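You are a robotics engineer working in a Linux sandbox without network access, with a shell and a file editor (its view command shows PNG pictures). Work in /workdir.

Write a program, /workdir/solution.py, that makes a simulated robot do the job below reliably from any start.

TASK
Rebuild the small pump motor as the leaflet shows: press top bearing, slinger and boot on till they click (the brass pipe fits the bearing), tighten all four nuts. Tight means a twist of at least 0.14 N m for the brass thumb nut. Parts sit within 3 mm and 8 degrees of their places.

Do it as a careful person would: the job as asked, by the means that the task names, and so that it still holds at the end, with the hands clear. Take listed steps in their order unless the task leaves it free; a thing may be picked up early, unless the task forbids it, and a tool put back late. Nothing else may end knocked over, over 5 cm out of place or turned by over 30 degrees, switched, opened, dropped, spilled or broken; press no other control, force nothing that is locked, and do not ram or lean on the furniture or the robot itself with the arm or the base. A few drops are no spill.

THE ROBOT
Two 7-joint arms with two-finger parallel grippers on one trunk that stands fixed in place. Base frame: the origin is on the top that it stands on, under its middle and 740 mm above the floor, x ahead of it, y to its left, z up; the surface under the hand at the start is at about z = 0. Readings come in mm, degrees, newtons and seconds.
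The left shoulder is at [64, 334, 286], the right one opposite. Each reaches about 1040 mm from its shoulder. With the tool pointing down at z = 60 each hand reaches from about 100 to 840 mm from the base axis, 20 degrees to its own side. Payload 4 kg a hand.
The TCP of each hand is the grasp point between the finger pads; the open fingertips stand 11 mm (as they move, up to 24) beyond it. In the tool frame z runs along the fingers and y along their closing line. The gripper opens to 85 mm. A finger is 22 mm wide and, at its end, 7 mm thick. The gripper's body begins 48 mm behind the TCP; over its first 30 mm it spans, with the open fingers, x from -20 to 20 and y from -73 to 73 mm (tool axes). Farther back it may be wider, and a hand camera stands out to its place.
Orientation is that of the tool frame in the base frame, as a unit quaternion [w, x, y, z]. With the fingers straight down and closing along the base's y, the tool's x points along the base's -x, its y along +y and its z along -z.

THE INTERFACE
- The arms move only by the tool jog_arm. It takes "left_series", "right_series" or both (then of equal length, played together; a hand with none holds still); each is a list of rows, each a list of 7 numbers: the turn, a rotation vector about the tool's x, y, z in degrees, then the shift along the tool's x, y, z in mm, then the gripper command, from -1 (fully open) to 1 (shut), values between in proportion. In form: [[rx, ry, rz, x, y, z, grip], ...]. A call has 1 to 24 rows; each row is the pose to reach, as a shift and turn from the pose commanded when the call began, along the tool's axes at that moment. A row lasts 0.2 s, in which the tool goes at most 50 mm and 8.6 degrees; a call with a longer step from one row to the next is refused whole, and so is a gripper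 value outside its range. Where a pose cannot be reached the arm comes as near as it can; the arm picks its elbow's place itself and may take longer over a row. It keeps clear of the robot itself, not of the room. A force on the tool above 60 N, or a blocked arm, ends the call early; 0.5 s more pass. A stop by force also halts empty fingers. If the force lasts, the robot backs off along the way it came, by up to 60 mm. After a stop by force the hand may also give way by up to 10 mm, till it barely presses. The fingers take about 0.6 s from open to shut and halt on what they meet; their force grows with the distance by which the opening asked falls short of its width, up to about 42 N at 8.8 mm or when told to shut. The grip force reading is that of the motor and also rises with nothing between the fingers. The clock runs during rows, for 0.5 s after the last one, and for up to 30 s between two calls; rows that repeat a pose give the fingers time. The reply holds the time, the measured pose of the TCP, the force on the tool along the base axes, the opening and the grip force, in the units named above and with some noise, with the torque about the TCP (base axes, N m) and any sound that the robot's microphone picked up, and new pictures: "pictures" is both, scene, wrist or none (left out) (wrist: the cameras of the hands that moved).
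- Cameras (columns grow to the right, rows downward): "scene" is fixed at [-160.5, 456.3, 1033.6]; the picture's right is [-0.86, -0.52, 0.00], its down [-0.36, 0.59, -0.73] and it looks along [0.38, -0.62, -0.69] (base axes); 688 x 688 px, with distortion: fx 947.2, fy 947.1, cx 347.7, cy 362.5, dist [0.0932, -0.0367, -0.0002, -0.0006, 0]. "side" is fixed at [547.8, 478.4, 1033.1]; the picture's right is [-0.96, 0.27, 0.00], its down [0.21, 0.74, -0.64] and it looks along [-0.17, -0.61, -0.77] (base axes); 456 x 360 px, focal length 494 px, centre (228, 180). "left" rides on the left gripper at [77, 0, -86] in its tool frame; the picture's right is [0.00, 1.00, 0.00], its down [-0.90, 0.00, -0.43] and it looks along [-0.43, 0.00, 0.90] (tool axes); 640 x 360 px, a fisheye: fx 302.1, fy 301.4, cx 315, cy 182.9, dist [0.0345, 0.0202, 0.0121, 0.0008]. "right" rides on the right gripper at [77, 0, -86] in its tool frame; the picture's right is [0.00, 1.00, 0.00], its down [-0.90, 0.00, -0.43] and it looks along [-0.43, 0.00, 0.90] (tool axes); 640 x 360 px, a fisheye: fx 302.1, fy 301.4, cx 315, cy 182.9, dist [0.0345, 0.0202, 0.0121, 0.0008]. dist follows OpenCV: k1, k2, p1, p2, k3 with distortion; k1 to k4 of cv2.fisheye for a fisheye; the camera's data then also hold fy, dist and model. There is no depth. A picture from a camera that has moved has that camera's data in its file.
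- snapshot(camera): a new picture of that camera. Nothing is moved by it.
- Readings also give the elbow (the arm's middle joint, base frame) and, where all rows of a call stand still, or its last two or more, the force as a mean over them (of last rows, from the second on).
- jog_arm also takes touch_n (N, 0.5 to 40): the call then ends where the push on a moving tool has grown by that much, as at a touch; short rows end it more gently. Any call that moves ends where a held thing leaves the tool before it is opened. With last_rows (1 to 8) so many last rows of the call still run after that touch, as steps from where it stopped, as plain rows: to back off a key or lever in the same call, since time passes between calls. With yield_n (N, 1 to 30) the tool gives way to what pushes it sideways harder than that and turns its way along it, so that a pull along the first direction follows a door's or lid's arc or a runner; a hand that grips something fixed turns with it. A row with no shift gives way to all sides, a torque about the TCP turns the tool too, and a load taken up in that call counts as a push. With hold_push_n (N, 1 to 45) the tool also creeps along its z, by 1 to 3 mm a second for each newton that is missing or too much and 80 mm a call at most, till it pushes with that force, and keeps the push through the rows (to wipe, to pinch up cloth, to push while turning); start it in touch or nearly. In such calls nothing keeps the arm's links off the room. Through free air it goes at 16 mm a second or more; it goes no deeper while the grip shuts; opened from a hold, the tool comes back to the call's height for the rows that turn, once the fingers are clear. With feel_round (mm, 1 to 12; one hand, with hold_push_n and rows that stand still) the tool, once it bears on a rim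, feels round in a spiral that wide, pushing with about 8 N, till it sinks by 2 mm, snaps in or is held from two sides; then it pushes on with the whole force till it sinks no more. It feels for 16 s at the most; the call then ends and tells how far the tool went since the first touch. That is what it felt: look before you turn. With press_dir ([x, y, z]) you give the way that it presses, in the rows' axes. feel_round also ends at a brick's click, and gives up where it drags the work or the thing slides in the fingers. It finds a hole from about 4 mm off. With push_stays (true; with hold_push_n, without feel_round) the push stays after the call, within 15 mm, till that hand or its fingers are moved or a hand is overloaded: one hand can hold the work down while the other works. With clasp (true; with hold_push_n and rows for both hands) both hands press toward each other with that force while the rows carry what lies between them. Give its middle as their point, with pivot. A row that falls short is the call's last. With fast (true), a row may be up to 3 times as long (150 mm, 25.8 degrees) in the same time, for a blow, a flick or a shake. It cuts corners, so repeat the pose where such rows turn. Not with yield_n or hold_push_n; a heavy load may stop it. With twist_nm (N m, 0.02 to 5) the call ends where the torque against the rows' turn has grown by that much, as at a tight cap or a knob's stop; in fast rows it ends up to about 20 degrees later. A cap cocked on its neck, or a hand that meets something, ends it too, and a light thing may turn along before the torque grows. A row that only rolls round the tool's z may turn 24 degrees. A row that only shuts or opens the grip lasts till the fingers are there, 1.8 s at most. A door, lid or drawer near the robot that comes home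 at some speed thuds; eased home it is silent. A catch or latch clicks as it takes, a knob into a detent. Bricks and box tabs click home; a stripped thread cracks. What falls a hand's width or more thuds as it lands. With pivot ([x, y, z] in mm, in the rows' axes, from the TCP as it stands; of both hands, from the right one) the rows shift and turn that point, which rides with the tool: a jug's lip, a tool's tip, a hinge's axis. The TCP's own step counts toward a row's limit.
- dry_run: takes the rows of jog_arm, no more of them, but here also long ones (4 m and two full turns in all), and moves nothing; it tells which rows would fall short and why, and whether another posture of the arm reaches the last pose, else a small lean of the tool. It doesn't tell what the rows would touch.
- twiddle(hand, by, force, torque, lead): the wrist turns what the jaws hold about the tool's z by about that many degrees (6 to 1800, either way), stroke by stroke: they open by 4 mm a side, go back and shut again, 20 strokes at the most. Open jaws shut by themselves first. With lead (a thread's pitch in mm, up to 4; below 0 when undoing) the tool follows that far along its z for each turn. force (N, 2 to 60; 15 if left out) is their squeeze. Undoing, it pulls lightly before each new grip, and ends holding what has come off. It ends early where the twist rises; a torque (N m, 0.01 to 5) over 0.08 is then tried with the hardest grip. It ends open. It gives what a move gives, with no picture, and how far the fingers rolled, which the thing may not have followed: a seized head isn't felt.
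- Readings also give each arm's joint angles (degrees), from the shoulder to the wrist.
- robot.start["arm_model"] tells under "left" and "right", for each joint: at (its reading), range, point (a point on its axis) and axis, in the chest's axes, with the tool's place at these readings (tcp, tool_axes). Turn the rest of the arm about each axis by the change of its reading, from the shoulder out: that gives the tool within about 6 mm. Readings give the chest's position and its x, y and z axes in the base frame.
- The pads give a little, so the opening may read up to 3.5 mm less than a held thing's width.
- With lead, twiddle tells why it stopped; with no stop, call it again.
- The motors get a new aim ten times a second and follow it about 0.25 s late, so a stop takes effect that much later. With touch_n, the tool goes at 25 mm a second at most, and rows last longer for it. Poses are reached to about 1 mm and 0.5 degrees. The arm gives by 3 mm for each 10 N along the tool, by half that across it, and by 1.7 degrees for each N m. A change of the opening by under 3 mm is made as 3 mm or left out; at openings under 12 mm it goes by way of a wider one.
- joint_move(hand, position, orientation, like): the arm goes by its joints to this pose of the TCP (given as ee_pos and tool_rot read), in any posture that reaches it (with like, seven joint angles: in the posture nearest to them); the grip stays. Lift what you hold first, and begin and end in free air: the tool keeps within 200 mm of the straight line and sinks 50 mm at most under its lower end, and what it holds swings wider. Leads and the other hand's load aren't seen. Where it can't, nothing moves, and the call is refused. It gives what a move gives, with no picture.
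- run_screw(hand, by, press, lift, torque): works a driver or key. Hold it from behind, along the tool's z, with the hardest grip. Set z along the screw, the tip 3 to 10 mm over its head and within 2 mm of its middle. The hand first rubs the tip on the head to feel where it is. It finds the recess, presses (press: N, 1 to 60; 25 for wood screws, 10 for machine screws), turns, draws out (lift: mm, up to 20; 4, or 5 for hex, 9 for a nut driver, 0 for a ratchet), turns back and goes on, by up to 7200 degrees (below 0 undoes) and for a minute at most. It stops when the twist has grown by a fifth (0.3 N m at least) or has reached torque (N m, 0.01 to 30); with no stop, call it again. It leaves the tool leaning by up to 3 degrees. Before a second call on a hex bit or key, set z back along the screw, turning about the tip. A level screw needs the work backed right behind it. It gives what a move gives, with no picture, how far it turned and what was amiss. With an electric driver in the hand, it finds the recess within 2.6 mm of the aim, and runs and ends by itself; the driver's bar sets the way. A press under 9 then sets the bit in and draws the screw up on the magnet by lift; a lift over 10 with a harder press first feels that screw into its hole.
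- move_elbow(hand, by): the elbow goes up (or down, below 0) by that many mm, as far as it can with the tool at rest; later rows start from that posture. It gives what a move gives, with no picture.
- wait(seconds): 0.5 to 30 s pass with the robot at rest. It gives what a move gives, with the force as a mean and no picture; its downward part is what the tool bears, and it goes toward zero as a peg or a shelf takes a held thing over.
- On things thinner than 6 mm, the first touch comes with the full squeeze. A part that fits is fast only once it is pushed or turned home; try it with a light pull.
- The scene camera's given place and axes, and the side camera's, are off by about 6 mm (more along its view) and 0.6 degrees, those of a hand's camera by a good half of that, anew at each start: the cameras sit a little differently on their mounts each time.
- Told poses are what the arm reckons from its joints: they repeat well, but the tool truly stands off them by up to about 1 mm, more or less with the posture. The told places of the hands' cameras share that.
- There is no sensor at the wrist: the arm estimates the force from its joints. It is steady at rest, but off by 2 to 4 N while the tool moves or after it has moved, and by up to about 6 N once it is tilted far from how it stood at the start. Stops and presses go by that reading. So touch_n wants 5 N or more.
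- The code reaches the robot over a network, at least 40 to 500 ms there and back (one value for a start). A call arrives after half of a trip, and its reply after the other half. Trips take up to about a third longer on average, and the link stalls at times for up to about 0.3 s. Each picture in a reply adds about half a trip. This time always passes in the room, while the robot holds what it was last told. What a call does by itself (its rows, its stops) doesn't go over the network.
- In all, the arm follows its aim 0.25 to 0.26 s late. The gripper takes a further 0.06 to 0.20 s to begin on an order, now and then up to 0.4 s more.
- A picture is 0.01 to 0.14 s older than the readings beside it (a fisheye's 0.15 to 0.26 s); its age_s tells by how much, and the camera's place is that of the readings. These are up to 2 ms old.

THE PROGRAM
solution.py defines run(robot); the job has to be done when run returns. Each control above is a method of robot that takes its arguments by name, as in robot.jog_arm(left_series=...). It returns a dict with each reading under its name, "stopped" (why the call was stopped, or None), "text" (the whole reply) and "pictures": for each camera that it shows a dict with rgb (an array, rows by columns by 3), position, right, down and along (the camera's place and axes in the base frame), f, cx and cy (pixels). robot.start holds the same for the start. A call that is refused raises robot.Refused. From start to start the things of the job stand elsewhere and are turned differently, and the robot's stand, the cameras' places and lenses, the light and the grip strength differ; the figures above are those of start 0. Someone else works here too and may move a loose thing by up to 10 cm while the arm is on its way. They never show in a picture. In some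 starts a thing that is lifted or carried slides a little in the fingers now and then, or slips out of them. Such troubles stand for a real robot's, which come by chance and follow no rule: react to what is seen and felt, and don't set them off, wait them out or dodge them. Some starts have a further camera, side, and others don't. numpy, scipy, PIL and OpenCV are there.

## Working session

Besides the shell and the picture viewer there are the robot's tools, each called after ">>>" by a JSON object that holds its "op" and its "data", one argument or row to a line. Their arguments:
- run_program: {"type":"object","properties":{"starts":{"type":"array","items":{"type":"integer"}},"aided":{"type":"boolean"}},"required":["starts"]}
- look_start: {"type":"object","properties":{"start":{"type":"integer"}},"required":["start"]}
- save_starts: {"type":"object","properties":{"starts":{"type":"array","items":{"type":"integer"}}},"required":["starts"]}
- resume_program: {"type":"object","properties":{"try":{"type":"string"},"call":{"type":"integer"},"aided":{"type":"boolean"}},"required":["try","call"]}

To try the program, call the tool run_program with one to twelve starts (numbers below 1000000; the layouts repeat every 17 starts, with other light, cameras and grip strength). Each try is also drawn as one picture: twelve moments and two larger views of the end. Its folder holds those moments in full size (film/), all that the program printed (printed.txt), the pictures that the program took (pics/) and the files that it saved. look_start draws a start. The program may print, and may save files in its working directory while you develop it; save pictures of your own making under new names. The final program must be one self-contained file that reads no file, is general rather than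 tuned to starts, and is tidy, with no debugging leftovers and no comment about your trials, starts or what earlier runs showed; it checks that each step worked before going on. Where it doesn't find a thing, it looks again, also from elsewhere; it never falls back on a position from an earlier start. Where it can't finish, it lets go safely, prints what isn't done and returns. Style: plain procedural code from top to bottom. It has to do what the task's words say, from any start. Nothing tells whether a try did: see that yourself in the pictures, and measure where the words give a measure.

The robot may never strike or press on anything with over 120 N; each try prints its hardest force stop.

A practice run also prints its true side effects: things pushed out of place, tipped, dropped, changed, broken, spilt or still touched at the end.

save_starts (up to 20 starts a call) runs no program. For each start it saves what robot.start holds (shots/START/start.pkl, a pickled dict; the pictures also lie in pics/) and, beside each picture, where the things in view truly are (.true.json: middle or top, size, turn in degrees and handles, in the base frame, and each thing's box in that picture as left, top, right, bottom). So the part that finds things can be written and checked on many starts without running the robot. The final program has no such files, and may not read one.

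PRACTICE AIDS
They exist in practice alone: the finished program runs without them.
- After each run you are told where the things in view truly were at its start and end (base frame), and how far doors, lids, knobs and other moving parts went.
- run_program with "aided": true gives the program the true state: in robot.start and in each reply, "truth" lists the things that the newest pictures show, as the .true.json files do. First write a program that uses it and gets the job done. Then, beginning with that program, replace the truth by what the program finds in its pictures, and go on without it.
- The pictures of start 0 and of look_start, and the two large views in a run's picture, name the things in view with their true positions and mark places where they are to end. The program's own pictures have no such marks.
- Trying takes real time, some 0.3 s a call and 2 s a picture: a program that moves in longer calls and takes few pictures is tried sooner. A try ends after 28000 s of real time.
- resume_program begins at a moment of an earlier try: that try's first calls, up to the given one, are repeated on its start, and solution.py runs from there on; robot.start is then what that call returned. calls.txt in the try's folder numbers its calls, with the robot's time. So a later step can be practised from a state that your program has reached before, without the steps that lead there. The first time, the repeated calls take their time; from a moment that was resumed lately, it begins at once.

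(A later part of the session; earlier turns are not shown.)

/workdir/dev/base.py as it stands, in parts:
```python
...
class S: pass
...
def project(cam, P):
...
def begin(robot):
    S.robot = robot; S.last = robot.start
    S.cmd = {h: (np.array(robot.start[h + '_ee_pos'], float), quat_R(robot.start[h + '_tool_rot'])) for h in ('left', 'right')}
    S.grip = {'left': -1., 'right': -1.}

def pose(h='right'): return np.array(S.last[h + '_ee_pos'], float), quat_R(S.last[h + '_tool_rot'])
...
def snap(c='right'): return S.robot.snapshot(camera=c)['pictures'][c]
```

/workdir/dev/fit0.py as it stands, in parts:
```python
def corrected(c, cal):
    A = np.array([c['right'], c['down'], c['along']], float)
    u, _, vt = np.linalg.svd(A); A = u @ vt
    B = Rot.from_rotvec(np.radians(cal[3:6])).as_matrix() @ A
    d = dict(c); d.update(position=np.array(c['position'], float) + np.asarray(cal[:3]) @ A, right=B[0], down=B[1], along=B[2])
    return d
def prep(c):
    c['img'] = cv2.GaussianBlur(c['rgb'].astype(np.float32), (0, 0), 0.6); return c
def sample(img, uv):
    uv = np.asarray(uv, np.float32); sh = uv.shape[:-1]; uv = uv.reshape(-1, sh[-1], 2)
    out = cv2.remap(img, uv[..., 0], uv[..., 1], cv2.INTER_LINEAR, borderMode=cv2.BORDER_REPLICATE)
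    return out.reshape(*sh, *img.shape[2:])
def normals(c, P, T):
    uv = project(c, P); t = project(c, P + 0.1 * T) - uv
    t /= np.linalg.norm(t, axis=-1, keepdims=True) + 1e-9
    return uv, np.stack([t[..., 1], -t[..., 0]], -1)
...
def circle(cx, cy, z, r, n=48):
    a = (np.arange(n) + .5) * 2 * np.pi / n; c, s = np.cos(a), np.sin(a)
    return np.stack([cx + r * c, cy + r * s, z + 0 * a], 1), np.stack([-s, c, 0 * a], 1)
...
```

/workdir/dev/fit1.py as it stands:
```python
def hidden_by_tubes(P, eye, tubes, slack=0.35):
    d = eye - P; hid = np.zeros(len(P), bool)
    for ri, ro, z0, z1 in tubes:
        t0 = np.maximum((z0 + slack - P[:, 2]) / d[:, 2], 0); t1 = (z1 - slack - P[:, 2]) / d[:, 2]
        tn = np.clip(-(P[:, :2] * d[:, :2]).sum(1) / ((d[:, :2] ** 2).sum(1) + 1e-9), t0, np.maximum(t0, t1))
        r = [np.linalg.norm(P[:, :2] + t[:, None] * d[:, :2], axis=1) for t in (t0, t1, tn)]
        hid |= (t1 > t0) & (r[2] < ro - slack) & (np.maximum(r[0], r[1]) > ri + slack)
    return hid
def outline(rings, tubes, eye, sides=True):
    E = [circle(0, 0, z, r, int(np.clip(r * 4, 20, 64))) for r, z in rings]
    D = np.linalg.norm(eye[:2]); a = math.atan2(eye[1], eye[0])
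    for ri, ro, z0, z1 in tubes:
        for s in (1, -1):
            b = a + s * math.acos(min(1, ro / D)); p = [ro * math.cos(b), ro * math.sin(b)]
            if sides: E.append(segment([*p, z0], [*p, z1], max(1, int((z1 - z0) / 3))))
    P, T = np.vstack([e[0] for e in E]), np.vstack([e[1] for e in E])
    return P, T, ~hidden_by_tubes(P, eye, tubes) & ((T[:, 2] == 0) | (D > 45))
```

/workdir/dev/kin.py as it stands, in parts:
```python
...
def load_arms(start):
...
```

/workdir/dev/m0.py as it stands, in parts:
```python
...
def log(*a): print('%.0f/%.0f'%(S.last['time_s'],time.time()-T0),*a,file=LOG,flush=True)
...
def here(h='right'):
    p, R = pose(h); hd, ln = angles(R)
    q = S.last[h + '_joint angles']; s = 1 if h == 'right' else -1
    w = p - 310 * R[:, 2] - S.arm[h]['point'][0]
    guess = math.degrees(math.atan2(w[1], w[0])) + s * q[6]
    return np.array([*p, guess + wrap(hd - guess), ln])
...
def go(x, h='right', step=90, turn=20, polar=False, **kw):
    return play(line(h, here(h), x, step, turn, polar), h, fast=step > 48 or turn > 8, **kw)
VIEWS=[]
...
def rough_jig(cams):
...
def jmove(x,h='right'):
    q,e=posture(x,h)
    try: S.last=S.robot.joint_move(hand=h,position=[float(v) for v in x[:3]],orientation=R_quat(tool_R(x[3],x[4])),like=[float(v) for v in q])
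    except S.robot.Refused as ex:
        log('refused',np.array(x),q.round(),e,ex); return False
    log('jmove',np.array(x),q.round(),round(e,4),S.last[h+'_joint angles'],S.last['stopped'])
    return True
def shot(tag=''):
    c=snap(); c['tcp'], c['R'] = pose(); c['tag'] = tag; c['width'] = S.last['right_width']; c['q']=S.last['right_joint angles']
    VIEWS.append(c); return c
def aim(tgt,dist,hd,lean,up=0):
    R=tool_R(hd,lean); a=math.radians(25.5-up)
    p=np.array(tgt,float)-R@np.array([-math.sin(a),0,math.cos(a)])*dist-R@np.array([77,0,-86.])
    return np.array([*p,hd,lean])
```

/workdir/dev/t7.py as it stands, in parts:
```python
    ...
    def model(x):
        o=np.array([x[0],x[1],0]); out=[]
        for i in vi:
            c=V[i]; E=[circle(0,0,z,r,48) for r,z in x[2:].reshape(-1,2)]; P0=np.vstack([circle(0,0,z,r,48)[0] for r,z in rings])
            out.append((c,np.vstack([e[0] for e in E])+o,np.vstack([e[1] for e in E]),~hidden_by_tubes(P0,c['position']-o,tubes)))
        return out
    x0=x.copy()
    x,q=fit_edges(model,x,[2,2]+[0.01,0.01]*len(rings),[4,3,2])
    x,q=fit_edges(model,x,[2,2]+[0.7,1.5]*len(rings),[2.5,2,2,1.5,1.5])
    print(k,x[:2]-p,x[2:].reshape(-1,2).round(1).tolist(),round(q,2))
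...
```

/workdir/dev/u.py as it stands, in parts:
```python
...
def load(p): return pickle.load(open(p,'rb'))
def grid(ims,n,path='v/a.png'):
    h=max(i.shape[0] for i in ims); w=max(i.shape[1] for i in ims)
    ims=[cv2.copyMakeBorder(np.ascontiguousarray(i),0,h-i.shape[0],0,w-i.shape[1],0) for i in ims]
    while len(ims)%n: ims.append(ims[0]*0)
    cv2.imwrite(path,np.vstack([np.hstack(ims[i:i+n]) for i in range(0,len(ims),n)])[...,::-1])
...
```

View /workdir/v/a.png

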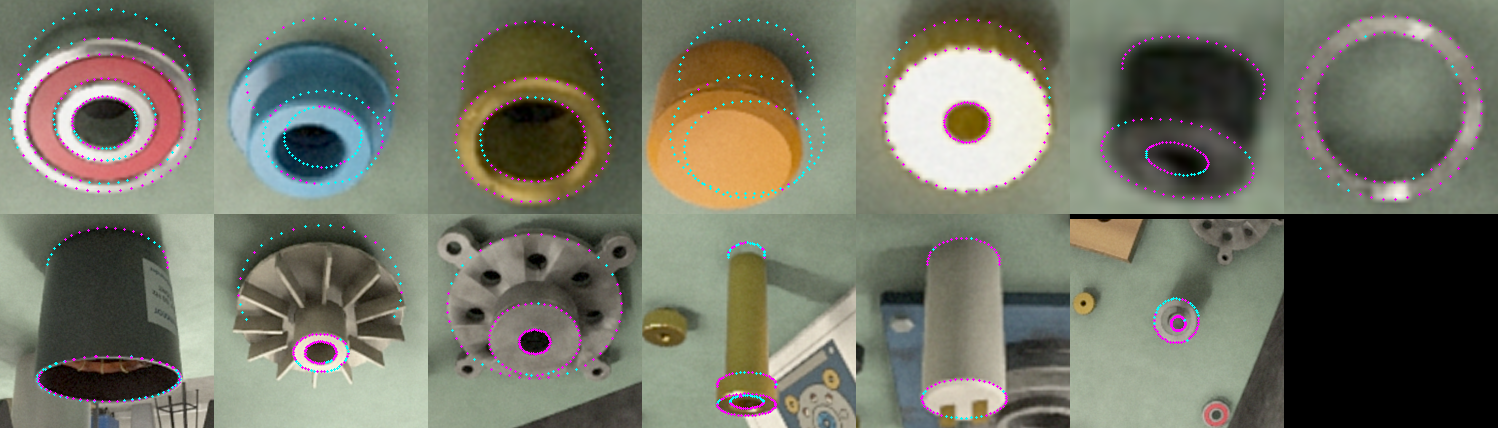

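```bash
cd /workdir; cat >> dev/fit1.py <<'EOF'
def tensor(c):
    if 'tensor' not in c:
        gx, gy = (cv2.Sobel(c['img'], -1, a, 1 - a, scale=1 / 8) for a in (1, 0))
        c['tensor'] = np.dstack([(gx * gx).sum(2), (gx * gy).sum(2), (gy * gy).sum(2)])
    return c['tensor']
def edge_score(c, P, T, shifts):
    uv, n = normals(c, P, T)
    J = np.stack([project(c, P + e) - uv for e in np.eye(3)], -1)
    t = sample(tensor(c), uv[None] + np.einsum('pij,sj->spi', J, shifts))
    across = t[..., 0] * n[:, 0] ** 2 + 2 * t[..., 1] * n[:, 0] * n[:, 1] + t[..., 2] * n[:, 1] ** 2
    g = np.sqrt(np.maximum(across, 0)) - np.sqrt(np.maximum(t[..., 0] + t[..., 2] - across, 0))
    return (g / (np.abs(g) + 12)).mean(1)
def disc_grid(radius, step):
    g = np.arange(-round(radius / step), round(radius / step) + 1) * step
    G = np.stack(np.meshgrid(g, g, [0.]), -1).reshape(-1, 3)
    return G[np.linalg.norm(G, axis=1) <= radius + 1e-6]
EOF
python3 - <<'EOF'
s=open('/workdir/dev/t7.py').read()
a=s.index('M=dict('); b=s.index('ims=[]')
s=s[:a]+'''W=[prep(corrected(v,[-1.2,-1.6,-0.3,0.22,-0.29,-0.03])) for v in load('runs/005_start0/views.pkl')]
V+=W
M=dict(
 slinger=([197,-228],[11,12,13,33,34],[(8,14),(5,14),(11.5,2)],[(5,11.5,0,2),(5,8,2,14)]),
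 boot=([150,-198],[11,14,33,34],[(14.5,20),(12,22),(14.5,0)],[(0,14.5,0,20)]),
 nut=([305,-468],[16,17,30,31],[(11,13),(2.8,13),(11,4)],[(2.8,11,4,13)]),
 nut2=([478,-480],[26,27,25],[(11,13),(2.8,13),(11,4)],[(2.8,11,4,13)]),
 fan=([149,-568],[20,21,31],[(9,28),(5.3,28),(30,7)],[(5,30,6,8),(5,9,2,28)]),
 bearing=([248,-156],[9,10,11,6],[(15,9),(12.7,9),(8.3,9),(5.2,9)],[(5,15,0,9)]),
 stator=([204,-450.5],[18,19,30],[(41,80),(38,80),(41,0)],[(38.5,41,0,80)]))
'''+s[b:].replace("    x0=x.copy()\n","""    G=disc_grid(8,0.5); sc=sum(edge_score(c,P[v],T[v],G) for c,P,T,v in model(x)); x[:2]+=G[sc.argmax()][:2]\n""").replace("[4,3,2]","[2]").replace("[2.5,2,2,1.5,1.5]","[2.5,2,2,1.5,1.5,1.5,1.5] if k!='stator' else [1.2]*4")
open('/workdir/dev/t7b.py','w').write(s)
EOF
python3 dev/t7b.py
```

```text
slinger [-4.27 -0.84] [[8.5, 12.7], [5.0, 12.5], [12.4, 2.5]] 0.73
boot [-7.04 -0.81] [[15.3, 21.5], [12.9, 24.1], [15.1, 2.0]] 0.73
nut [-0.23  0.47] [[10.2, 13.3], [2.5, 13.7], [10.5, 4.4]] 0.74
nut2 [-0.4  -0.04] [[10.5, 13.6], [2.5, 12.6], [10.8, 5.3]] 0.79
fan [0.07 0.58] [[8.7, 29.5], [5.0, 29.1], [29.9, 11.3]] 0.78
bearing [0.39 1.13] [[14.8, 10.4], [12.4, 10.8], [7.9, 10.1], [5.0, 10.6]] 0.84
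stator [0.04 0.18] [[40.5, 80.5], [38.5, 80.0], [41.1, 1.3]] 0.52
```

View /workdir/v/a.png

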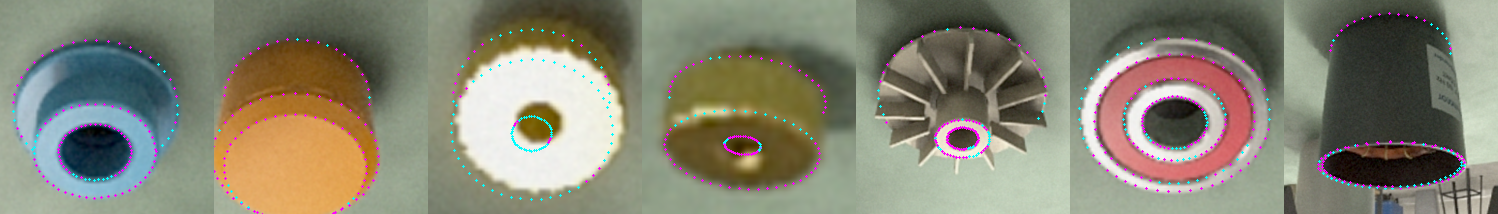

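```bash
cd /workdir; cat > dev/e6.py <<'EOF'
def run(robot):
    begin(robot); load_arms(robot.start)
    J=rough_jig(robot.start['pictures'].values()); log(J, here(), here('left'))
    x=here('left'); go([330,480,380,x[3],0],'left',polar=True)
    az=math.degrees(math.atan2(J[1]+330,J[0]-60)); s=1 if S.last['right_joint angles'][6]>0 else -1
    for hd,z in [(90*s,175),(0,290),(-90*s,175),(0,175)]:
        jmove([*J,z,hd,0]); S.last=robot.wait(seconds=0.5); shot('calib')
    for dx,dy in [(60,30),(60,-150),(60,-330),(-130,-330),(-250,-350),(-130,-150),(-130,30),(-220,90)]:
        p=J+[dx,dy]
        if np.linalg.norm(p-[60,-330])<200: continue
        if jmove([*p,300,0,0]): shot('survey')
    if robot.start['right_ee_pos'][0]==357.7:
        jmove([400,-100,300,0,0])
        jmove(aim([430,-100,400],330,90,64.5),'left')
        for w in (85,45,20,0):
            go([400,-100,300,0,0],w=w,hold=5); shot('grip')
            if w in (85,): c=snap('left'); c['tag']='left'; c['tcp'],c['R']=pose(); c['width']=w; VIEWS.append(c)
        jmove([400,-100,300,90,0])
        for w in (85,30):
            go([400,-100,300,90,0],w=w,hold=5); c=snap('left'); c['tag']='left'; c['tcp'],c['R']=pose(); c['width']=w; VIEWS.append(c)
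    pickle.dump(VIEWS,open('views.pkl','wb'))
EOF
cat dev/base.py dev/kin.py dev/m0.py dev/e6.py > solution.py
```

```text
(no output)
```

>>> {"op": "run_program", "data": {
  "starts": [0,3,4,7,9,12,13,14,15]
}}

```text
start 0: the program ran to its end; ended at 94 s after 45 calls; force stops 0; side effects: none; picture: runs/007_start0/film.png
truly, at the start (base frame, mm): wave spring middle [403.0, -115.0, 4.0], turned -149.0 degrees; small ball bearing middle [256.0, -699.0, 5.0], turned 163.0 degrees; small stator middle [204.0, -450.0, 40.0], turned 2.0 degrees; small rotor middle [332.0, -627.0, 69.0], turned -118.0 degrees; cooling fan middle [149.0, -568.0, 14.0], turned 35.0 degrees; brass shaft sleeve middle [184.0, -279.0, 6.0], turned -134.0 degrees; small end bell middle [454.0, -638.0, 16.0], turned 59.0 degrees; stud spacer middle [364.0, -384.0, 5.0], turned -82.0 degrees; stud spacer middle [474.0, -338.0, 5.0], turned -144.0 degrees; stud spacer middle [465.0, -253.0, 5.0], turned -115.0 degrees; stud spacer middle [310.0, -334.0, 5.0], turned 170.0 degrees; small capacitor middle [415.0, -310.0, 32.0], turned -160.0 degrees; small ball bearing middle [248.0, -156.0, 5.0], turned 79.0 degrees; brass thumb nut middle [478.0, -480.0, 7.0], turned 112.0 degrees; brass thumb nut middle [319.0, -537.0, 7.0], turned 94.0 degrees; brass thumb nut middle [305.0, -468.0, 7.0], turned 31.0 degrees
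truly, at the end (base frame, mm): wave spring middle [403.0, -115.0, 4.0], turned -149.0 degrees; small ball bearing middle [256.0, -699.0, 5.0], turned 163.0 degrees; small stator middle [204.0, -450.0, 40.0], turned 2.0 degrees; small rotor middle [332.0, -627.0, 69.0], turned -118.0 degrees; cooling fan middle [149.0, -568.0, 14.0], turned 35.0 degrees; brass shaft sleeve middle [184.0, -279.0, 6.0], turned -134.0 degrees; small end bell middle [454.0, -638.0, 16.0], turned 59.0 degrees; stud spacer middle [364.0, -384.0, 5.0], turned -82.0 degrees; stud spacer middle [474.0, -338.0, 5.0], turned -144.0 degrees; stud spacer middle [465.0, -253.0, 5.0], turned -115.0 degrees; stud spacer middle [310.0, -334.0, 5.0], turned 170.0 degrees; small capacitor middle [415.0, -310.0, 32.0], turned -160.0 degrees; small ball bearing middle [248.0, -156.0, 5.0], turned 79.0 degrees; brass thumb nut middle [478.0, -480.0, 7.0], turned 112.0 degrees; brass thumb nut middle [319.0, -537.0, 7.0], turned 94.0 degrees; brass thumb nut middle [305.0, -468.0, 7.0], turned 31.0 degrees

start 3: the program ran to its end; ended at 48 s after 27 calls; force stops 0; side effects: none; picture: runs/007_start3/film.png
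truly, at the start (base frame, mm): wave spring middle [461.0, 68.0, 4.0], turned 108.0 degrees; small ball bearing middle [196.0, 99.0, 5.0], turned -2.0 degrees; small stator middle [201.0, -322.0, 40.0], turned 11.0 degrees; small rotor middle [488.0, -285.0, 69.0], turned 21.0 degrees; cooling fan middle [109.0, -41.0, 14.0], turned -139.0 degrees; brass shaft sleeve middle [493.0, -77.0, 6.0], turned -145.0 degrees; small end bell middle [384.0, -356.0, 16.0], turned 166.0 degrees; stud spacer middle [367.0, -80.0, 5.0], turned 97.0 degrees; stud spacer middle [391.0, -42.0, 5.0], turned -74.0 degrees; stud spacer middle [510.0, -33.0, 5.0], turned 48.0 degrees; stud spacer middle [232.0, -126.0, 5.0], turned -118.0 degrees; small capacitor middle [125.0, 207.0, 32.0], turned 117.0 degrees; small ball bearing middle [123.0, -176.0, 5.0], turned -81.0 degrees; brass thumb nut middle [310.0, -168.0, 7.0], turned -54.0 degrees; brass thumb nut middle [283.0, 117.0, 7.0], turned 39.0 degrees; brass thumb nut middle [474.0, -217.0, 7.0], turned 132.0 degrees
truly, at the end (base frame, mm): wave spring middle [461.0, 68.0, 4.0], turned 108.0 degrees; small ball bearing middle [196.0, 99.0, 5.0], turned -2.0 degrees; small stator middle [201.0, -322.0, 40.0], turned 11.0 degrees; small rotor middle [488.0, -285.0, 69.0], turned 21.0 degrees; cooling fan middle [109.0, -41.0, 14.0], turned -139.0 degrees; brass shaft sleeve middle [493.0, -77.0, 6.0], turned -145.0 degrees; small end bell middle [384.0, -356.0, 16.0], turned 166.0 degrees; stud spacer middle [367.0, -80.0, 5.0], turned 97.0 degrees; stud spacer middle [391.0, -42.0, 5.0], turned -74.0 degrees; stud spacer middle [510.0, -33.0, 5.0], turned 48.0 degrees; stud spacer middle [232.0, -126.0, 5.0], turned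 -118.0 degrees; small capacitor middle [125.0, 207.0, 32.0], turned 117.0 degrees; small ball bearing middle [123.0, -176.0, 5.0], turned -81.0 degrees; brass thumb nut middle [310.0, -168.0, 7.0], turned -54.0 degrees; brass thumb nut middle [283.0, 117.0, 7.0], turned 39.0 degrees; brass thumb nut middle [474.0, -217.0, 7.0], turned 132.0 degrees

start 4: the program ran to its end; ended at 52 s after 29 calls; force stops 0; side effects: none; picture: runs/007_start4/film.png
truly, at the start (base frame, mm): wave spring middle [289.0, -194.0, 4.0], turned 162.0 degrees; small ball bearing middle [317.0, -497.0, 5.0], turned -158.0 degrees; small stator middle [153.0, -576.0, 40.0], turned -115.0 degrees; small rotor middle [177.0, -468.0, 69.0], turned -42.0 degrees; cooling fan middle [268.0, -699.0, 14.0], turned 170.0 degrees; brass shaft sleeve middle [150.0, -314.0, 6.0], turned 58.0 degrees; small end bell middle [439.0, -641.0, 16.0], turned -115.0 degrees; stud spacer middle [526.0, -170.0, 5.0], turned 148.0 degrees; stud spacer middle [329.0, -605.0, 5.0], turned -102.0 degrees; stud spacer middle [415.0, -435.0, 5.0], turned -9.0 degrees; stud spacer middle [255.0, -51.0, 5.0], turned 30.0 degrees; small capacitor middle [200.0, -331.0, 32.0], turned 154.0 degrees; small ball bearing middle [121.0, -247.0, 5.0], turned -59.0 degrees; brass thumb nut middle [230.0, -257.0, 7.0], turned 43.0 degrees; brass thumb nut middle [427.0, -113.0, 7.0], turned -132.0 degrees; brass thumb nut middle [492.0, -350.0, 7.0], turned 132.0 degrees
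truly, at the end (base frame, mm): wave spring middle [289.0, -194.0, 4.0], turned 162.0 degrees; small ball bearing middle [317.0, -497.0, 5.0], turned -158.0 degrees; small stator middle [153.0, -576.0, 40.0], turned -115.0 degrees; small rotor middle [177.0, -468.0, 69.0], turned -42.0 degrees; cooling fan middle [268.0, -699.0, 14.0], turned 170.0 degrees; brass shaft sleeve middle [150.0, -314.0, 6.0], turned 58.0 degrees; small end bell middle [439.0, -641.0, 16.0], turned -115.0 degrees; stud spacer middle [526.0, -170.0, 5.0], turned 148.0 degrees; stud spacer middle [329.0, -605.0, 5.0], turned -102.0 degrees; stud spacer middle [415.0, -435.0, 5.0], turned -9.0 degrees; stud spacer middle [255.0, -51.0, 5.0], turned 30.0 degrees; small capacitor middle [200.0, -331.0, 32.0], turned 154.0 degrees; small ball bearing middle [121.0, -247.0, 5.0], turned -59.0 degrees; brass thumb nut middle [230.0, -257.0, 7.0], turned 43.0 degrees; brass thumb nut middle [427.0, -113.0, 7.0], turned -132.0 degrees; brass thumb nut middle [492.0, -350.0, 7.0], turned 132.0 degrees

start 7: the program ran to its end; ended at 51 s after 27 calls; force stops 0; side effects: none; picture: runs/007_start7/film.png
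truly, at the start (base frame, mm): wave spring middle [232.0, -145.0, 4.0], turned 143.0 degrees; small ball bearing middle [302.0, -504.0, 5.0], turned -165.0 degrees; small stator middle [51.0, -553.0, 40.0], turned -121.0 degrees; small rotor middle [483.0, -610.0, 69.0], turned -12.0 degrees; cooling fan middle [360.0, -363.0, 14.0], turned -32.0 degrees; brass shaft sleeve middle [508.0, -489.0, 6.0], turned 65.0 degrees; small end bell middle [332.0, -654.0, 16.0], turned 42.0 degrees; stud spacer middle [292.0, -155.0, 5.0], turned 178.0 degrees; stud spacer middle [266.0, -226.0, 5.0], turned -63.0 degrees; stud spacer middle [380.0, -113.0, 5.0], turned 135.0 degrees; stud spacer middle [185.0, -271.0, 5.0], turned -91.0 degrees; small capacitor middle [184.0, -216.0, 32.0], turned 157.0 degrees; small ball bearing middle [457.0, -305.0, 5.0], turned -87.0 degrees; brass thumb nut middle [463.0, -454.0, 7.0], turned 15.0 degrees; brass thumb nut middle [153.0, -596.0, 7.0], turned -137.0 degrees; brass thumb nut middle [172.0, -328.0, 7.0], turned -160.0 degrees
truly, at the end (base frame, mm): wave spring middle [232.0, -145.0, 4.0], turned 143.0 degrees; small ball bearing middle [302.0, -504.0, 5.0], turned -165.0 degrees; small stator middle [51.0, -553.0, 40.0], turned -121.0 degrees; small rotor middle [483.0, -610.0, 69.0], turned -12.0 degrees; cooling fan middle [360.0, -363.0, 14.0], turned -32.0 degrees; brass shaft sleeve middle [508.0, -489.0, 6.0], turned 65.0 degrees; small end bell middle [332.0, -654.0, 16.0], turned 42.0 degrees; stud spacer middle [292.0, -155.0, 5.0], turned 178.0 degrees; stud spacer middle [266.0, -226.0, 5.0], turned -63.0 degrees; stud spacer middle [380.0, -113.0, 5.0], turned 135.0 degrees; stud spacer middle [185.0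, -271.0, 5.0], turned -91.0 degrees; small capacitor middle [184.0, -216.0, 32.0], turned 157.0 degrees; small ball bearing middle [457.0, -305.0, 5.0], turned -87.0 degrees; brass thumb nut middle [463.0, -454.0, 7.0], turned 15.0 degrees; brass thumb nut middle [153.0, -596.0, 7.0], turned -137.0 degrees; brass thumb nut middle [172.0, -328.0, 7.0], turned -160.0 degrees

start 9: the program ran to its end; ended at 54 s after 27 calls; force stops 0; side effects: none; picture: runs/007_start9/film.png
truly, at the start (base frame, mm): wave spring middle [329.0, 178.0, 4.0], turned -3.0 degrees; small ball bearing middle [463.0, -384.0, 5.0], turned -80.0 degrees; small stator middle [252.0, -181.0, 40.0], turned -92.0 degrees; small rotor middle [170.0, -175.0, 69.0], turned -71.0 degrees; cooling fan middle [490.0, -266.0, 14.0], turned 2.0 degrees; brass shaft sleeve middle [283.0, 197.0, 6.0], turned 160.0 degrees; small end bell middle [212.0, -327.0, 16.0], turned 139.0 degrees; stud spacer middle [327.0, -115.0, 5.0], turned 111.0 degrees; stud spacer middle [478.0, 90.0, 5.0], turned -12.0 degrees; stud spacer middle [155.0, 165.0, 5.0], turned 87.0 degrees; stud spacer middle [395.0, 173.0, 5.0], turned -177.0 degrees; small capacitor middle [288.0, 14.0, 32.0], turned 172.0 degrees; small ball bearing middle [109.0, -110.0, 5.0], turned 170.0 degrees; brass thumb nut middle [231.0, -82.0, 7.0], turned 46.0 degrees; brass thumb nut middle [334.0, -238.0, 7.0], turned 8.0 degrees; brass thumb nut middle [273.0, -83.0, 7.0], turned -3.0 degrees
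truly, at the end (base frame, mm): wave spring middle [329.0, 178.0, 4.0], turned -3.0 degrees; small ball bearing middle [463.0, -384.0, 5.0], turned -80.0 degrees; small stator middle [252.0, -181.0, 40.0], turned -92.0 degrees; small rotor middle [170.0, -175.0, 69.0], turned -71.0 degrees; cooling fan middle [490.0, -266.0, 14.0], turned 2.0 degrees; brass shaft sleeve middle [283.0, 197.0, 6.0], turned 160.0 degrees; small end bell middle [212.0, -327.0, 16.0], turned 139.0 degrees; stud spacer middle [327.0, -115.0, 5.0], turned 111.0 degrees; stud spacer middle [478.0, 90.0, 5.0], turned -12.0 degrees; stud spacer middle [155.0, 165.0, 5.0], turned 87.0 degrees; stud spacer middle [395.0, 173.0, 5.0], turned -177.0 degrees; small capacitor middle [288.0, 14.0, 32.0], turned 172.0 degrees; small ball bearing middle [109.0, -110.0, 5.0], turned 170.0 degrees; brass thumb nut middle [231.0, -82.0, 7.0], turned 46.0 degrees; brass thumb nut middle [334.0, -238.0, 7.0], turned 8.0 degrees; brass thumb nut middle [273.0, -83.0, 7.0], turned -3.0 degrees

start 12: the program ran to its end; ended at 51 s after 27 calls; force stops 0; side effects: none; picture: runs/007_start12/film.png
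truly, at the start (base frame, mm): wave spring middle [180.0, -467.0, 4.0], turned -93.0 degrees; small ball bearing middle [344.0, -449.0, 5.0], turned 8.0 degrees; small stator middle [348.0, -350.0, 40.0], turned -32.0 degrees; small rotor middle [203.0, -241.0, 69.0], turned -60.0 degrees; cooling fan middle [166.0, -608.0, 14.0], turned 128.0 degrees; brass shaft sleeve middle [148.0, -534.0, 6.0], turned -40.0 degrees; small end bell middle [398.0, -655.0, 16.0], turned -74.0 degrees; stud spacer middle [197.0, -133.0, 5.0], turned 22.0 degrees; stud spacer middle [100.0, -172.0, 5.0], turned -111.0 degrees; stud spacer middle [169.0, -297.0, 5.0], turned -57.0 degrees; stud spacer middle [494.0, -640.0, 5.0], turned 98.0 degrees; small capacitor middle [267.0, -174.0, 32.0], turned -97.0 degrees; small ball bearing middle [117.0, -99.0, 5.0], turned 5.0 degrees; brass thumb nut middle [403.0, -105.0, 7.0], turned 88.0 degrees; brass thumb nut middle [432.0, -404.0, 7.0], turned 88.0 degrees; brass thumb nut middle [475.0, -416.0, 7.0], turned -124.0 degrees
truly, at the end (base frame, mm): wave spring middle [180.0, -467.0, 4.0], turned -93.0 degrees; small ball bearing middle [344.0, -449.0, 5.0], turned 8.0 degrees; small stator middle [348.0, -350.0, 40.0], turned -32.0 degrees; small rotor middle [203.0, -241.0, 69.0], turned -60.0 degrees; cooling fan middle [166.0, -608.0, 14.0], turned 128.0 degrees; brass shaft sleeve middle [148.0, -534.0, 6.0], turned -40.0 degrees; small end bell middle [398.0, -655.0, 16.0], turned -74.0 degrees; stud spacer middle [197.0, -133.0, 5.0], turned 22.0 degrees; stud spacer middle [100.0, -172.0, 5.0], turned -111.0 degrees; stud spacer middle [169.0, -297.0, 5.0], turned -57.0 degrees; stud spacer middle [494.0, -640.0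, 5.0], turned 98.0 degrees; small capacitor middle [267.0, -174.0, 32.0], turned -97.0 degrees; small ball bearing middle [117.0, -99.0, 5.0], turned 5.0 degrees; brass thumb nut middle [403.0, -105.0, 7.0], turned 88.0 degrees; brass thumb nut middle [432.0, -404.0, 7.0], turned 88.0 degrees; brass thumb nut middle [475.0, -416.0, 7.0], turned -124.0 degrees

start 13: the program ran to its end; ended at 41 s after 25 calls; force stops 0; side effects: none; picture: runs/007_start13/film.png
truly, at the start (base frame, mm): wave spring middle [157.0, 271.0, 4.0], turned -55.0 degrees; small ball bearing middle [109.0, 104.0, 5.0], turned 134.0 degrees; small stator middle [-2.0, -183.0, 40.0], turned 28.0 degrees; small rotor middle [277.0, -164.0, 69.0], turned -125.0 degrees; cooling fan middle [232.0, -243.0, 14.0], turned -86.0 degrees; brass shaft sleeve middle [88.0, 37.0, 6.0], turned 37.0 degrees; small end bell middle [304.0, -353.0, 16.0], turned -133.0 degrees; stud spacer middle [28.0, 88.0, 5.0], turned -81.0 degrees; stud spacer middle [188.0, -152.0, 5.0], turned 32.0 degrees; stud spacer middle [356.0, -56.0, 5.0], turned 175.0 degrees; stud spacer middle [462.0, -190.0, 5.0], turned 173.0 degrees; small capacitor middle [237.0, -18.0, 32.0], turned -154.0 degrees; small ball bearing middle [170.0, 116.0, 5.0], turned -108.0 degrees; brass thumb nut middle [407.0, -13.0, 7.0], turned 16.0 degrees; brass thumb nut middle [304.0, 205.0, 7.0], turned -160.0 degrees; brass thumb nut middle [90.0, -66.0, 7.0], turned -8.0 degrees
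truly, at the end (base frame, mm): wave spring middle [157.0, 271.0, 4.0], turned -55.0 degrees; small ball bearing middle [109.0, 104.0, 5.0], turned 134.0 degrees; small stator middle [-2.0, -183.0, 40.0], turned 28.0 degrees; small rotor middle [277.0, -164.0, 69.0], turned -125.0 degrees; cooling fan middle [232.0, -243.0, 14.0], turned -86.0 degrees; brass shaft sleeve middle [88.0, 37.0, 6.0], turned 37.0 degrees; small end bell middle [304.0, -353.0, 16.0], turned -133.0 degrees; stud spacer middle [28.0, 88.0, 5.0], turned -81.0 degrees; stud spacer middle [188.0, -152.0, 5.0], turned 32.0 degrees; stud spacer middle [356.0, -56.0, 5.0], turned 175.0 degrees; stud spacer middle [462.0, -190.0, 5.0], turned 173.0 degrees; small capacitor middle [237.0, -18.0, 32.0], turned -154.0 degrees; small ball bearing middle [170.0, 116.0, 5.0], turned -108.0 degrees; brass thumb nut middle [407.0, -13.0, 7.0], turned 16.0 degrees; brass thumb nut middle [304.0, 205.0, 7.0], turned -160.0 degrees; brass thumb nut middle [90.0, -66.0, 7.0], turned -8.0 degrees

start 14: the program ran to its end; ended at 46 s after 23 calls; force stops 0; side effects: none; picture: runs/007_start14/film.png
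truly, at the start (base frame, mm): wave spring middle [118.0, -645.0, 4.0], turned 24.0 degrees; small ball bearing middle [103.0, -724.0, 5.0], turned 18.0 degrees; small stator middle [420.0, -448.0, 40.0], turned -101.0 degrees; small rotor middle [27.0, -479.0, 69.0], turned -17.0 degrees; cooling fan middle [195.0, -561.0, 14.0], turned 64.0 degrees; brass shaft sleeve middle [193.0, -389.0, 6.0], turned 149.0 degrees; small end bell middle [307.0, -702.0, 16.0], turned -84.0 degrees; stud spacer middle [449.0, -626.0, 5.0], turned 174.0 degrees; stud spacer middle [439.0, -570.0, 5.0], turned -70.0 degrees; stud spacer middle [322.0, -137.0, 5.0], turned 52.0 degrees; stud spacer middle [202.0, -214.0, 5.0], turned 143.0 degrees; small capacitor middle [181.0, -303.0, 32.0], turned -168.0 degrees; small ball bearing middle [27.0, -565.0, 5.0], turned 61.0 degrees; brass thumb nut middle [263.0, -390.0, 7.0], turned 162.0 degrees; brass thumb nut middle [152.0, -394.0, 7.0], turned 119.0 degrees; brass thumb nut middle [25.0, -416.0, 7.0], turned 100.0 degrees
truly, at the end (base frame, mm): wave spring middle [118.0, -645.0, 4.0], turned 24.0 degrees; small ball bearing middle [103.0, -724.0, 5.0], turned 18.0 degrees; small stator middle [420.0, -448.0, 40.0], turned -101.0 degrees; small rotor middle [27.0, -479.0, 69.0], turned -17.0 degrees; cooling fan middle [195.0, -561.0, 14.0], turned 64.0 degrees; brass shaft sleeve middle [193.0, -389.0, 6.0], turned 149.0 degrees; small end bell middle [307.0, -702.0, 16.0], turned -84.0 degrees; stud spacer middle [449.0, -626.0, 5.0], turned 174.0 degrees; stud spacer middle [439.0, -570.0, 5.0], turned -70.0 degrees; stud spacer middle [322.0, -137.0, 5.0], turned 52.0 degrees; stud spacer middle [202.0, -214.0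, 5.0], turned 143.0 degrees; small capacitor middle [181.0, -303.0, 32.0], turned -168.0 degrees; small ball bearing middle [27.0, -565.0, 5.0], turned 61.0 degrees; brass thumb nut middle [263.0, -390.0, 7.0], turned 162.0 degrees; brass thumb nut middle [152.0, -394.0, 7.0], turned 119.0 degrees; brass thumb nut middle [25.0, -416.0, 7.0], turned 100.0 degrees

start 15: the program ran to its end; ended at 42 s after 23 calls; force stops 0; side effects: none; picture: runs/007_start15/film.png
truly, at the start (base frame, mm): wave spring middle [0.0, -476.0, 4.0], turned -125.0 degrees; small ball bearing middle [174.0, -397.0, 5.0], turned -22.0 degrees; small stator middle [171.0, -509.0, 40.0], turned -15.0 degrees; small rotor middle [440.0, -660.0, 69.0], turned 94.0 degrees; cooling fan middle [85.0, -695.0, 14.0], turned 25.0 degrees; brass shaft sleeve middle [363.0, -521.0, 6.0], turned 10.0 degrees; small end bell middle [244.0, -631.0, 16.0], turned 70.0 degrees; stud spacer middle [348.0, -398.0, 5.0], turned -167.0 degrees; stud spacer middle [178.0, -222.0, 5.0], turned 130.0 degrees; stud spacer middle [411.0, -366.0, 5.0], turned -27.0 degrees; stud spacer middle [436.0, -327.0, 5.0], turned 164.0 degrees; small capacitor middle [149.0, -155.0, 32.0], turned -127.0 degrees; small ball bearing middle [233.0, -279.0, 5.0], turned -105.0 degrees; brass thumb nut middle [92.0, -611.0, 7.0], turned 140.0 degrees; brass thumb nut middle [456.0, -542.0, 7.0], turned 50.0 degrees; brass thumb nut middle [417.0, -234.0, 7.0], turned 29.0 degrees
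truly, at the end (base frame, mm): wave spring middle [0.0, -476.0, 4.0], turned -125.0 degrees; small ball bearing middle [174.0, -397.0, 5.0], turned -22.0 degrees; small stator middle [171.0, -509.0, 40.0], turned -15.0 degrees; small rotor middle [440.0, -660.0, 69.0], turned 94.0 degrees; cooling fan middle [85.0, -695.0, 14.0], turned 25.0 degrees; brass shaft sleeve middle [363.0, -521.0, 6.0], turned 10.0 degrees; small end bell middle [244.0, -631.0, 16.0], turned 70.0 degrees; stud spacer middle [348.0, -398.0, 5.0], turned -167.0 degrees; stud spacer middle [178.0, -222.0, 5.0], turned 130.0 degrees; stud spacer middle [411.0, -366.0, 5.0], turned -27.0 degrees; stud spacer middle [436.0, -327.0, 5.0], turned 164.0 degrees; small capacitor middle [149.0, -155.0, 32.0], turned -127.0 degrees; small ball bearing middle [233.0, -279.0, 5.0], turned -105.0 degrees; brass thumb nut middle [92.0, -611.0, 7.0], turned 140.0 degrees; brass thumb nut middle [456.0, -542.0, 7.0], turned 50.0 degrees; brass thumb nut middle [417.0, -234.0, 7.0], turned 29.0 degrees
```

```bash
cd /workdir; for d in runs/007*; do echo $d $(tail -1 $d/log.txt | cut -c1-10) $(stat -c %y $d/log.txt | cut -c12-19); grep -E "refused|stopped" $d/log.txt; done; python3 -c "
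exec(open('dev/u.py').read())
V=[v for v in load('runs/007_start0/views.pkl') if v['tag']=='left']
ims=[]
for v,ax in zip(V,(0,1,1)):
    A,Z=np.meshgrid(np.arange(-130,130,.5),np.arange(-230,40,.5))
    P=v['tcp']+A[...,None]*v['R'][:,ax]+Z[...,None]*v['R'][:,2]
    uv=project(v,P).astype(np.float32); im=cv2.remap(v['rgb'],uv[...,0],uv[...,1],cv2.INTER_CUBIC); im=(255*(im/255.)**0.55).astype(np.uint8)
    for a in range(-120,130,20):
      for z in range(-220,40,20): cv2.circle(im,(2*(a+130),2*(z+230)),2,(255,0,255) if a%100 or z%100 else (255,255,0),-1)
    ims.append(im)
grid(ims,3)
"
```

```text
runs/007_start0 89/122 jmo 18:54:59
runs/007_start12 50/65 jmov 18:54:38
runs/007_start13 41/64 jmov 18:54:03
runs/007_start14 46/71 jmov 18:53:31
runs/007_start15 42/70 jmov 18:53:29
runs/007_start3 48/70 jmov 18:54:07
runs/007_start4 51/89 jmov 18:53:49
runs/007_start7 51/73 jmov 18:54:11
runs/007_start9 53/88 jmov 18:53:49
```

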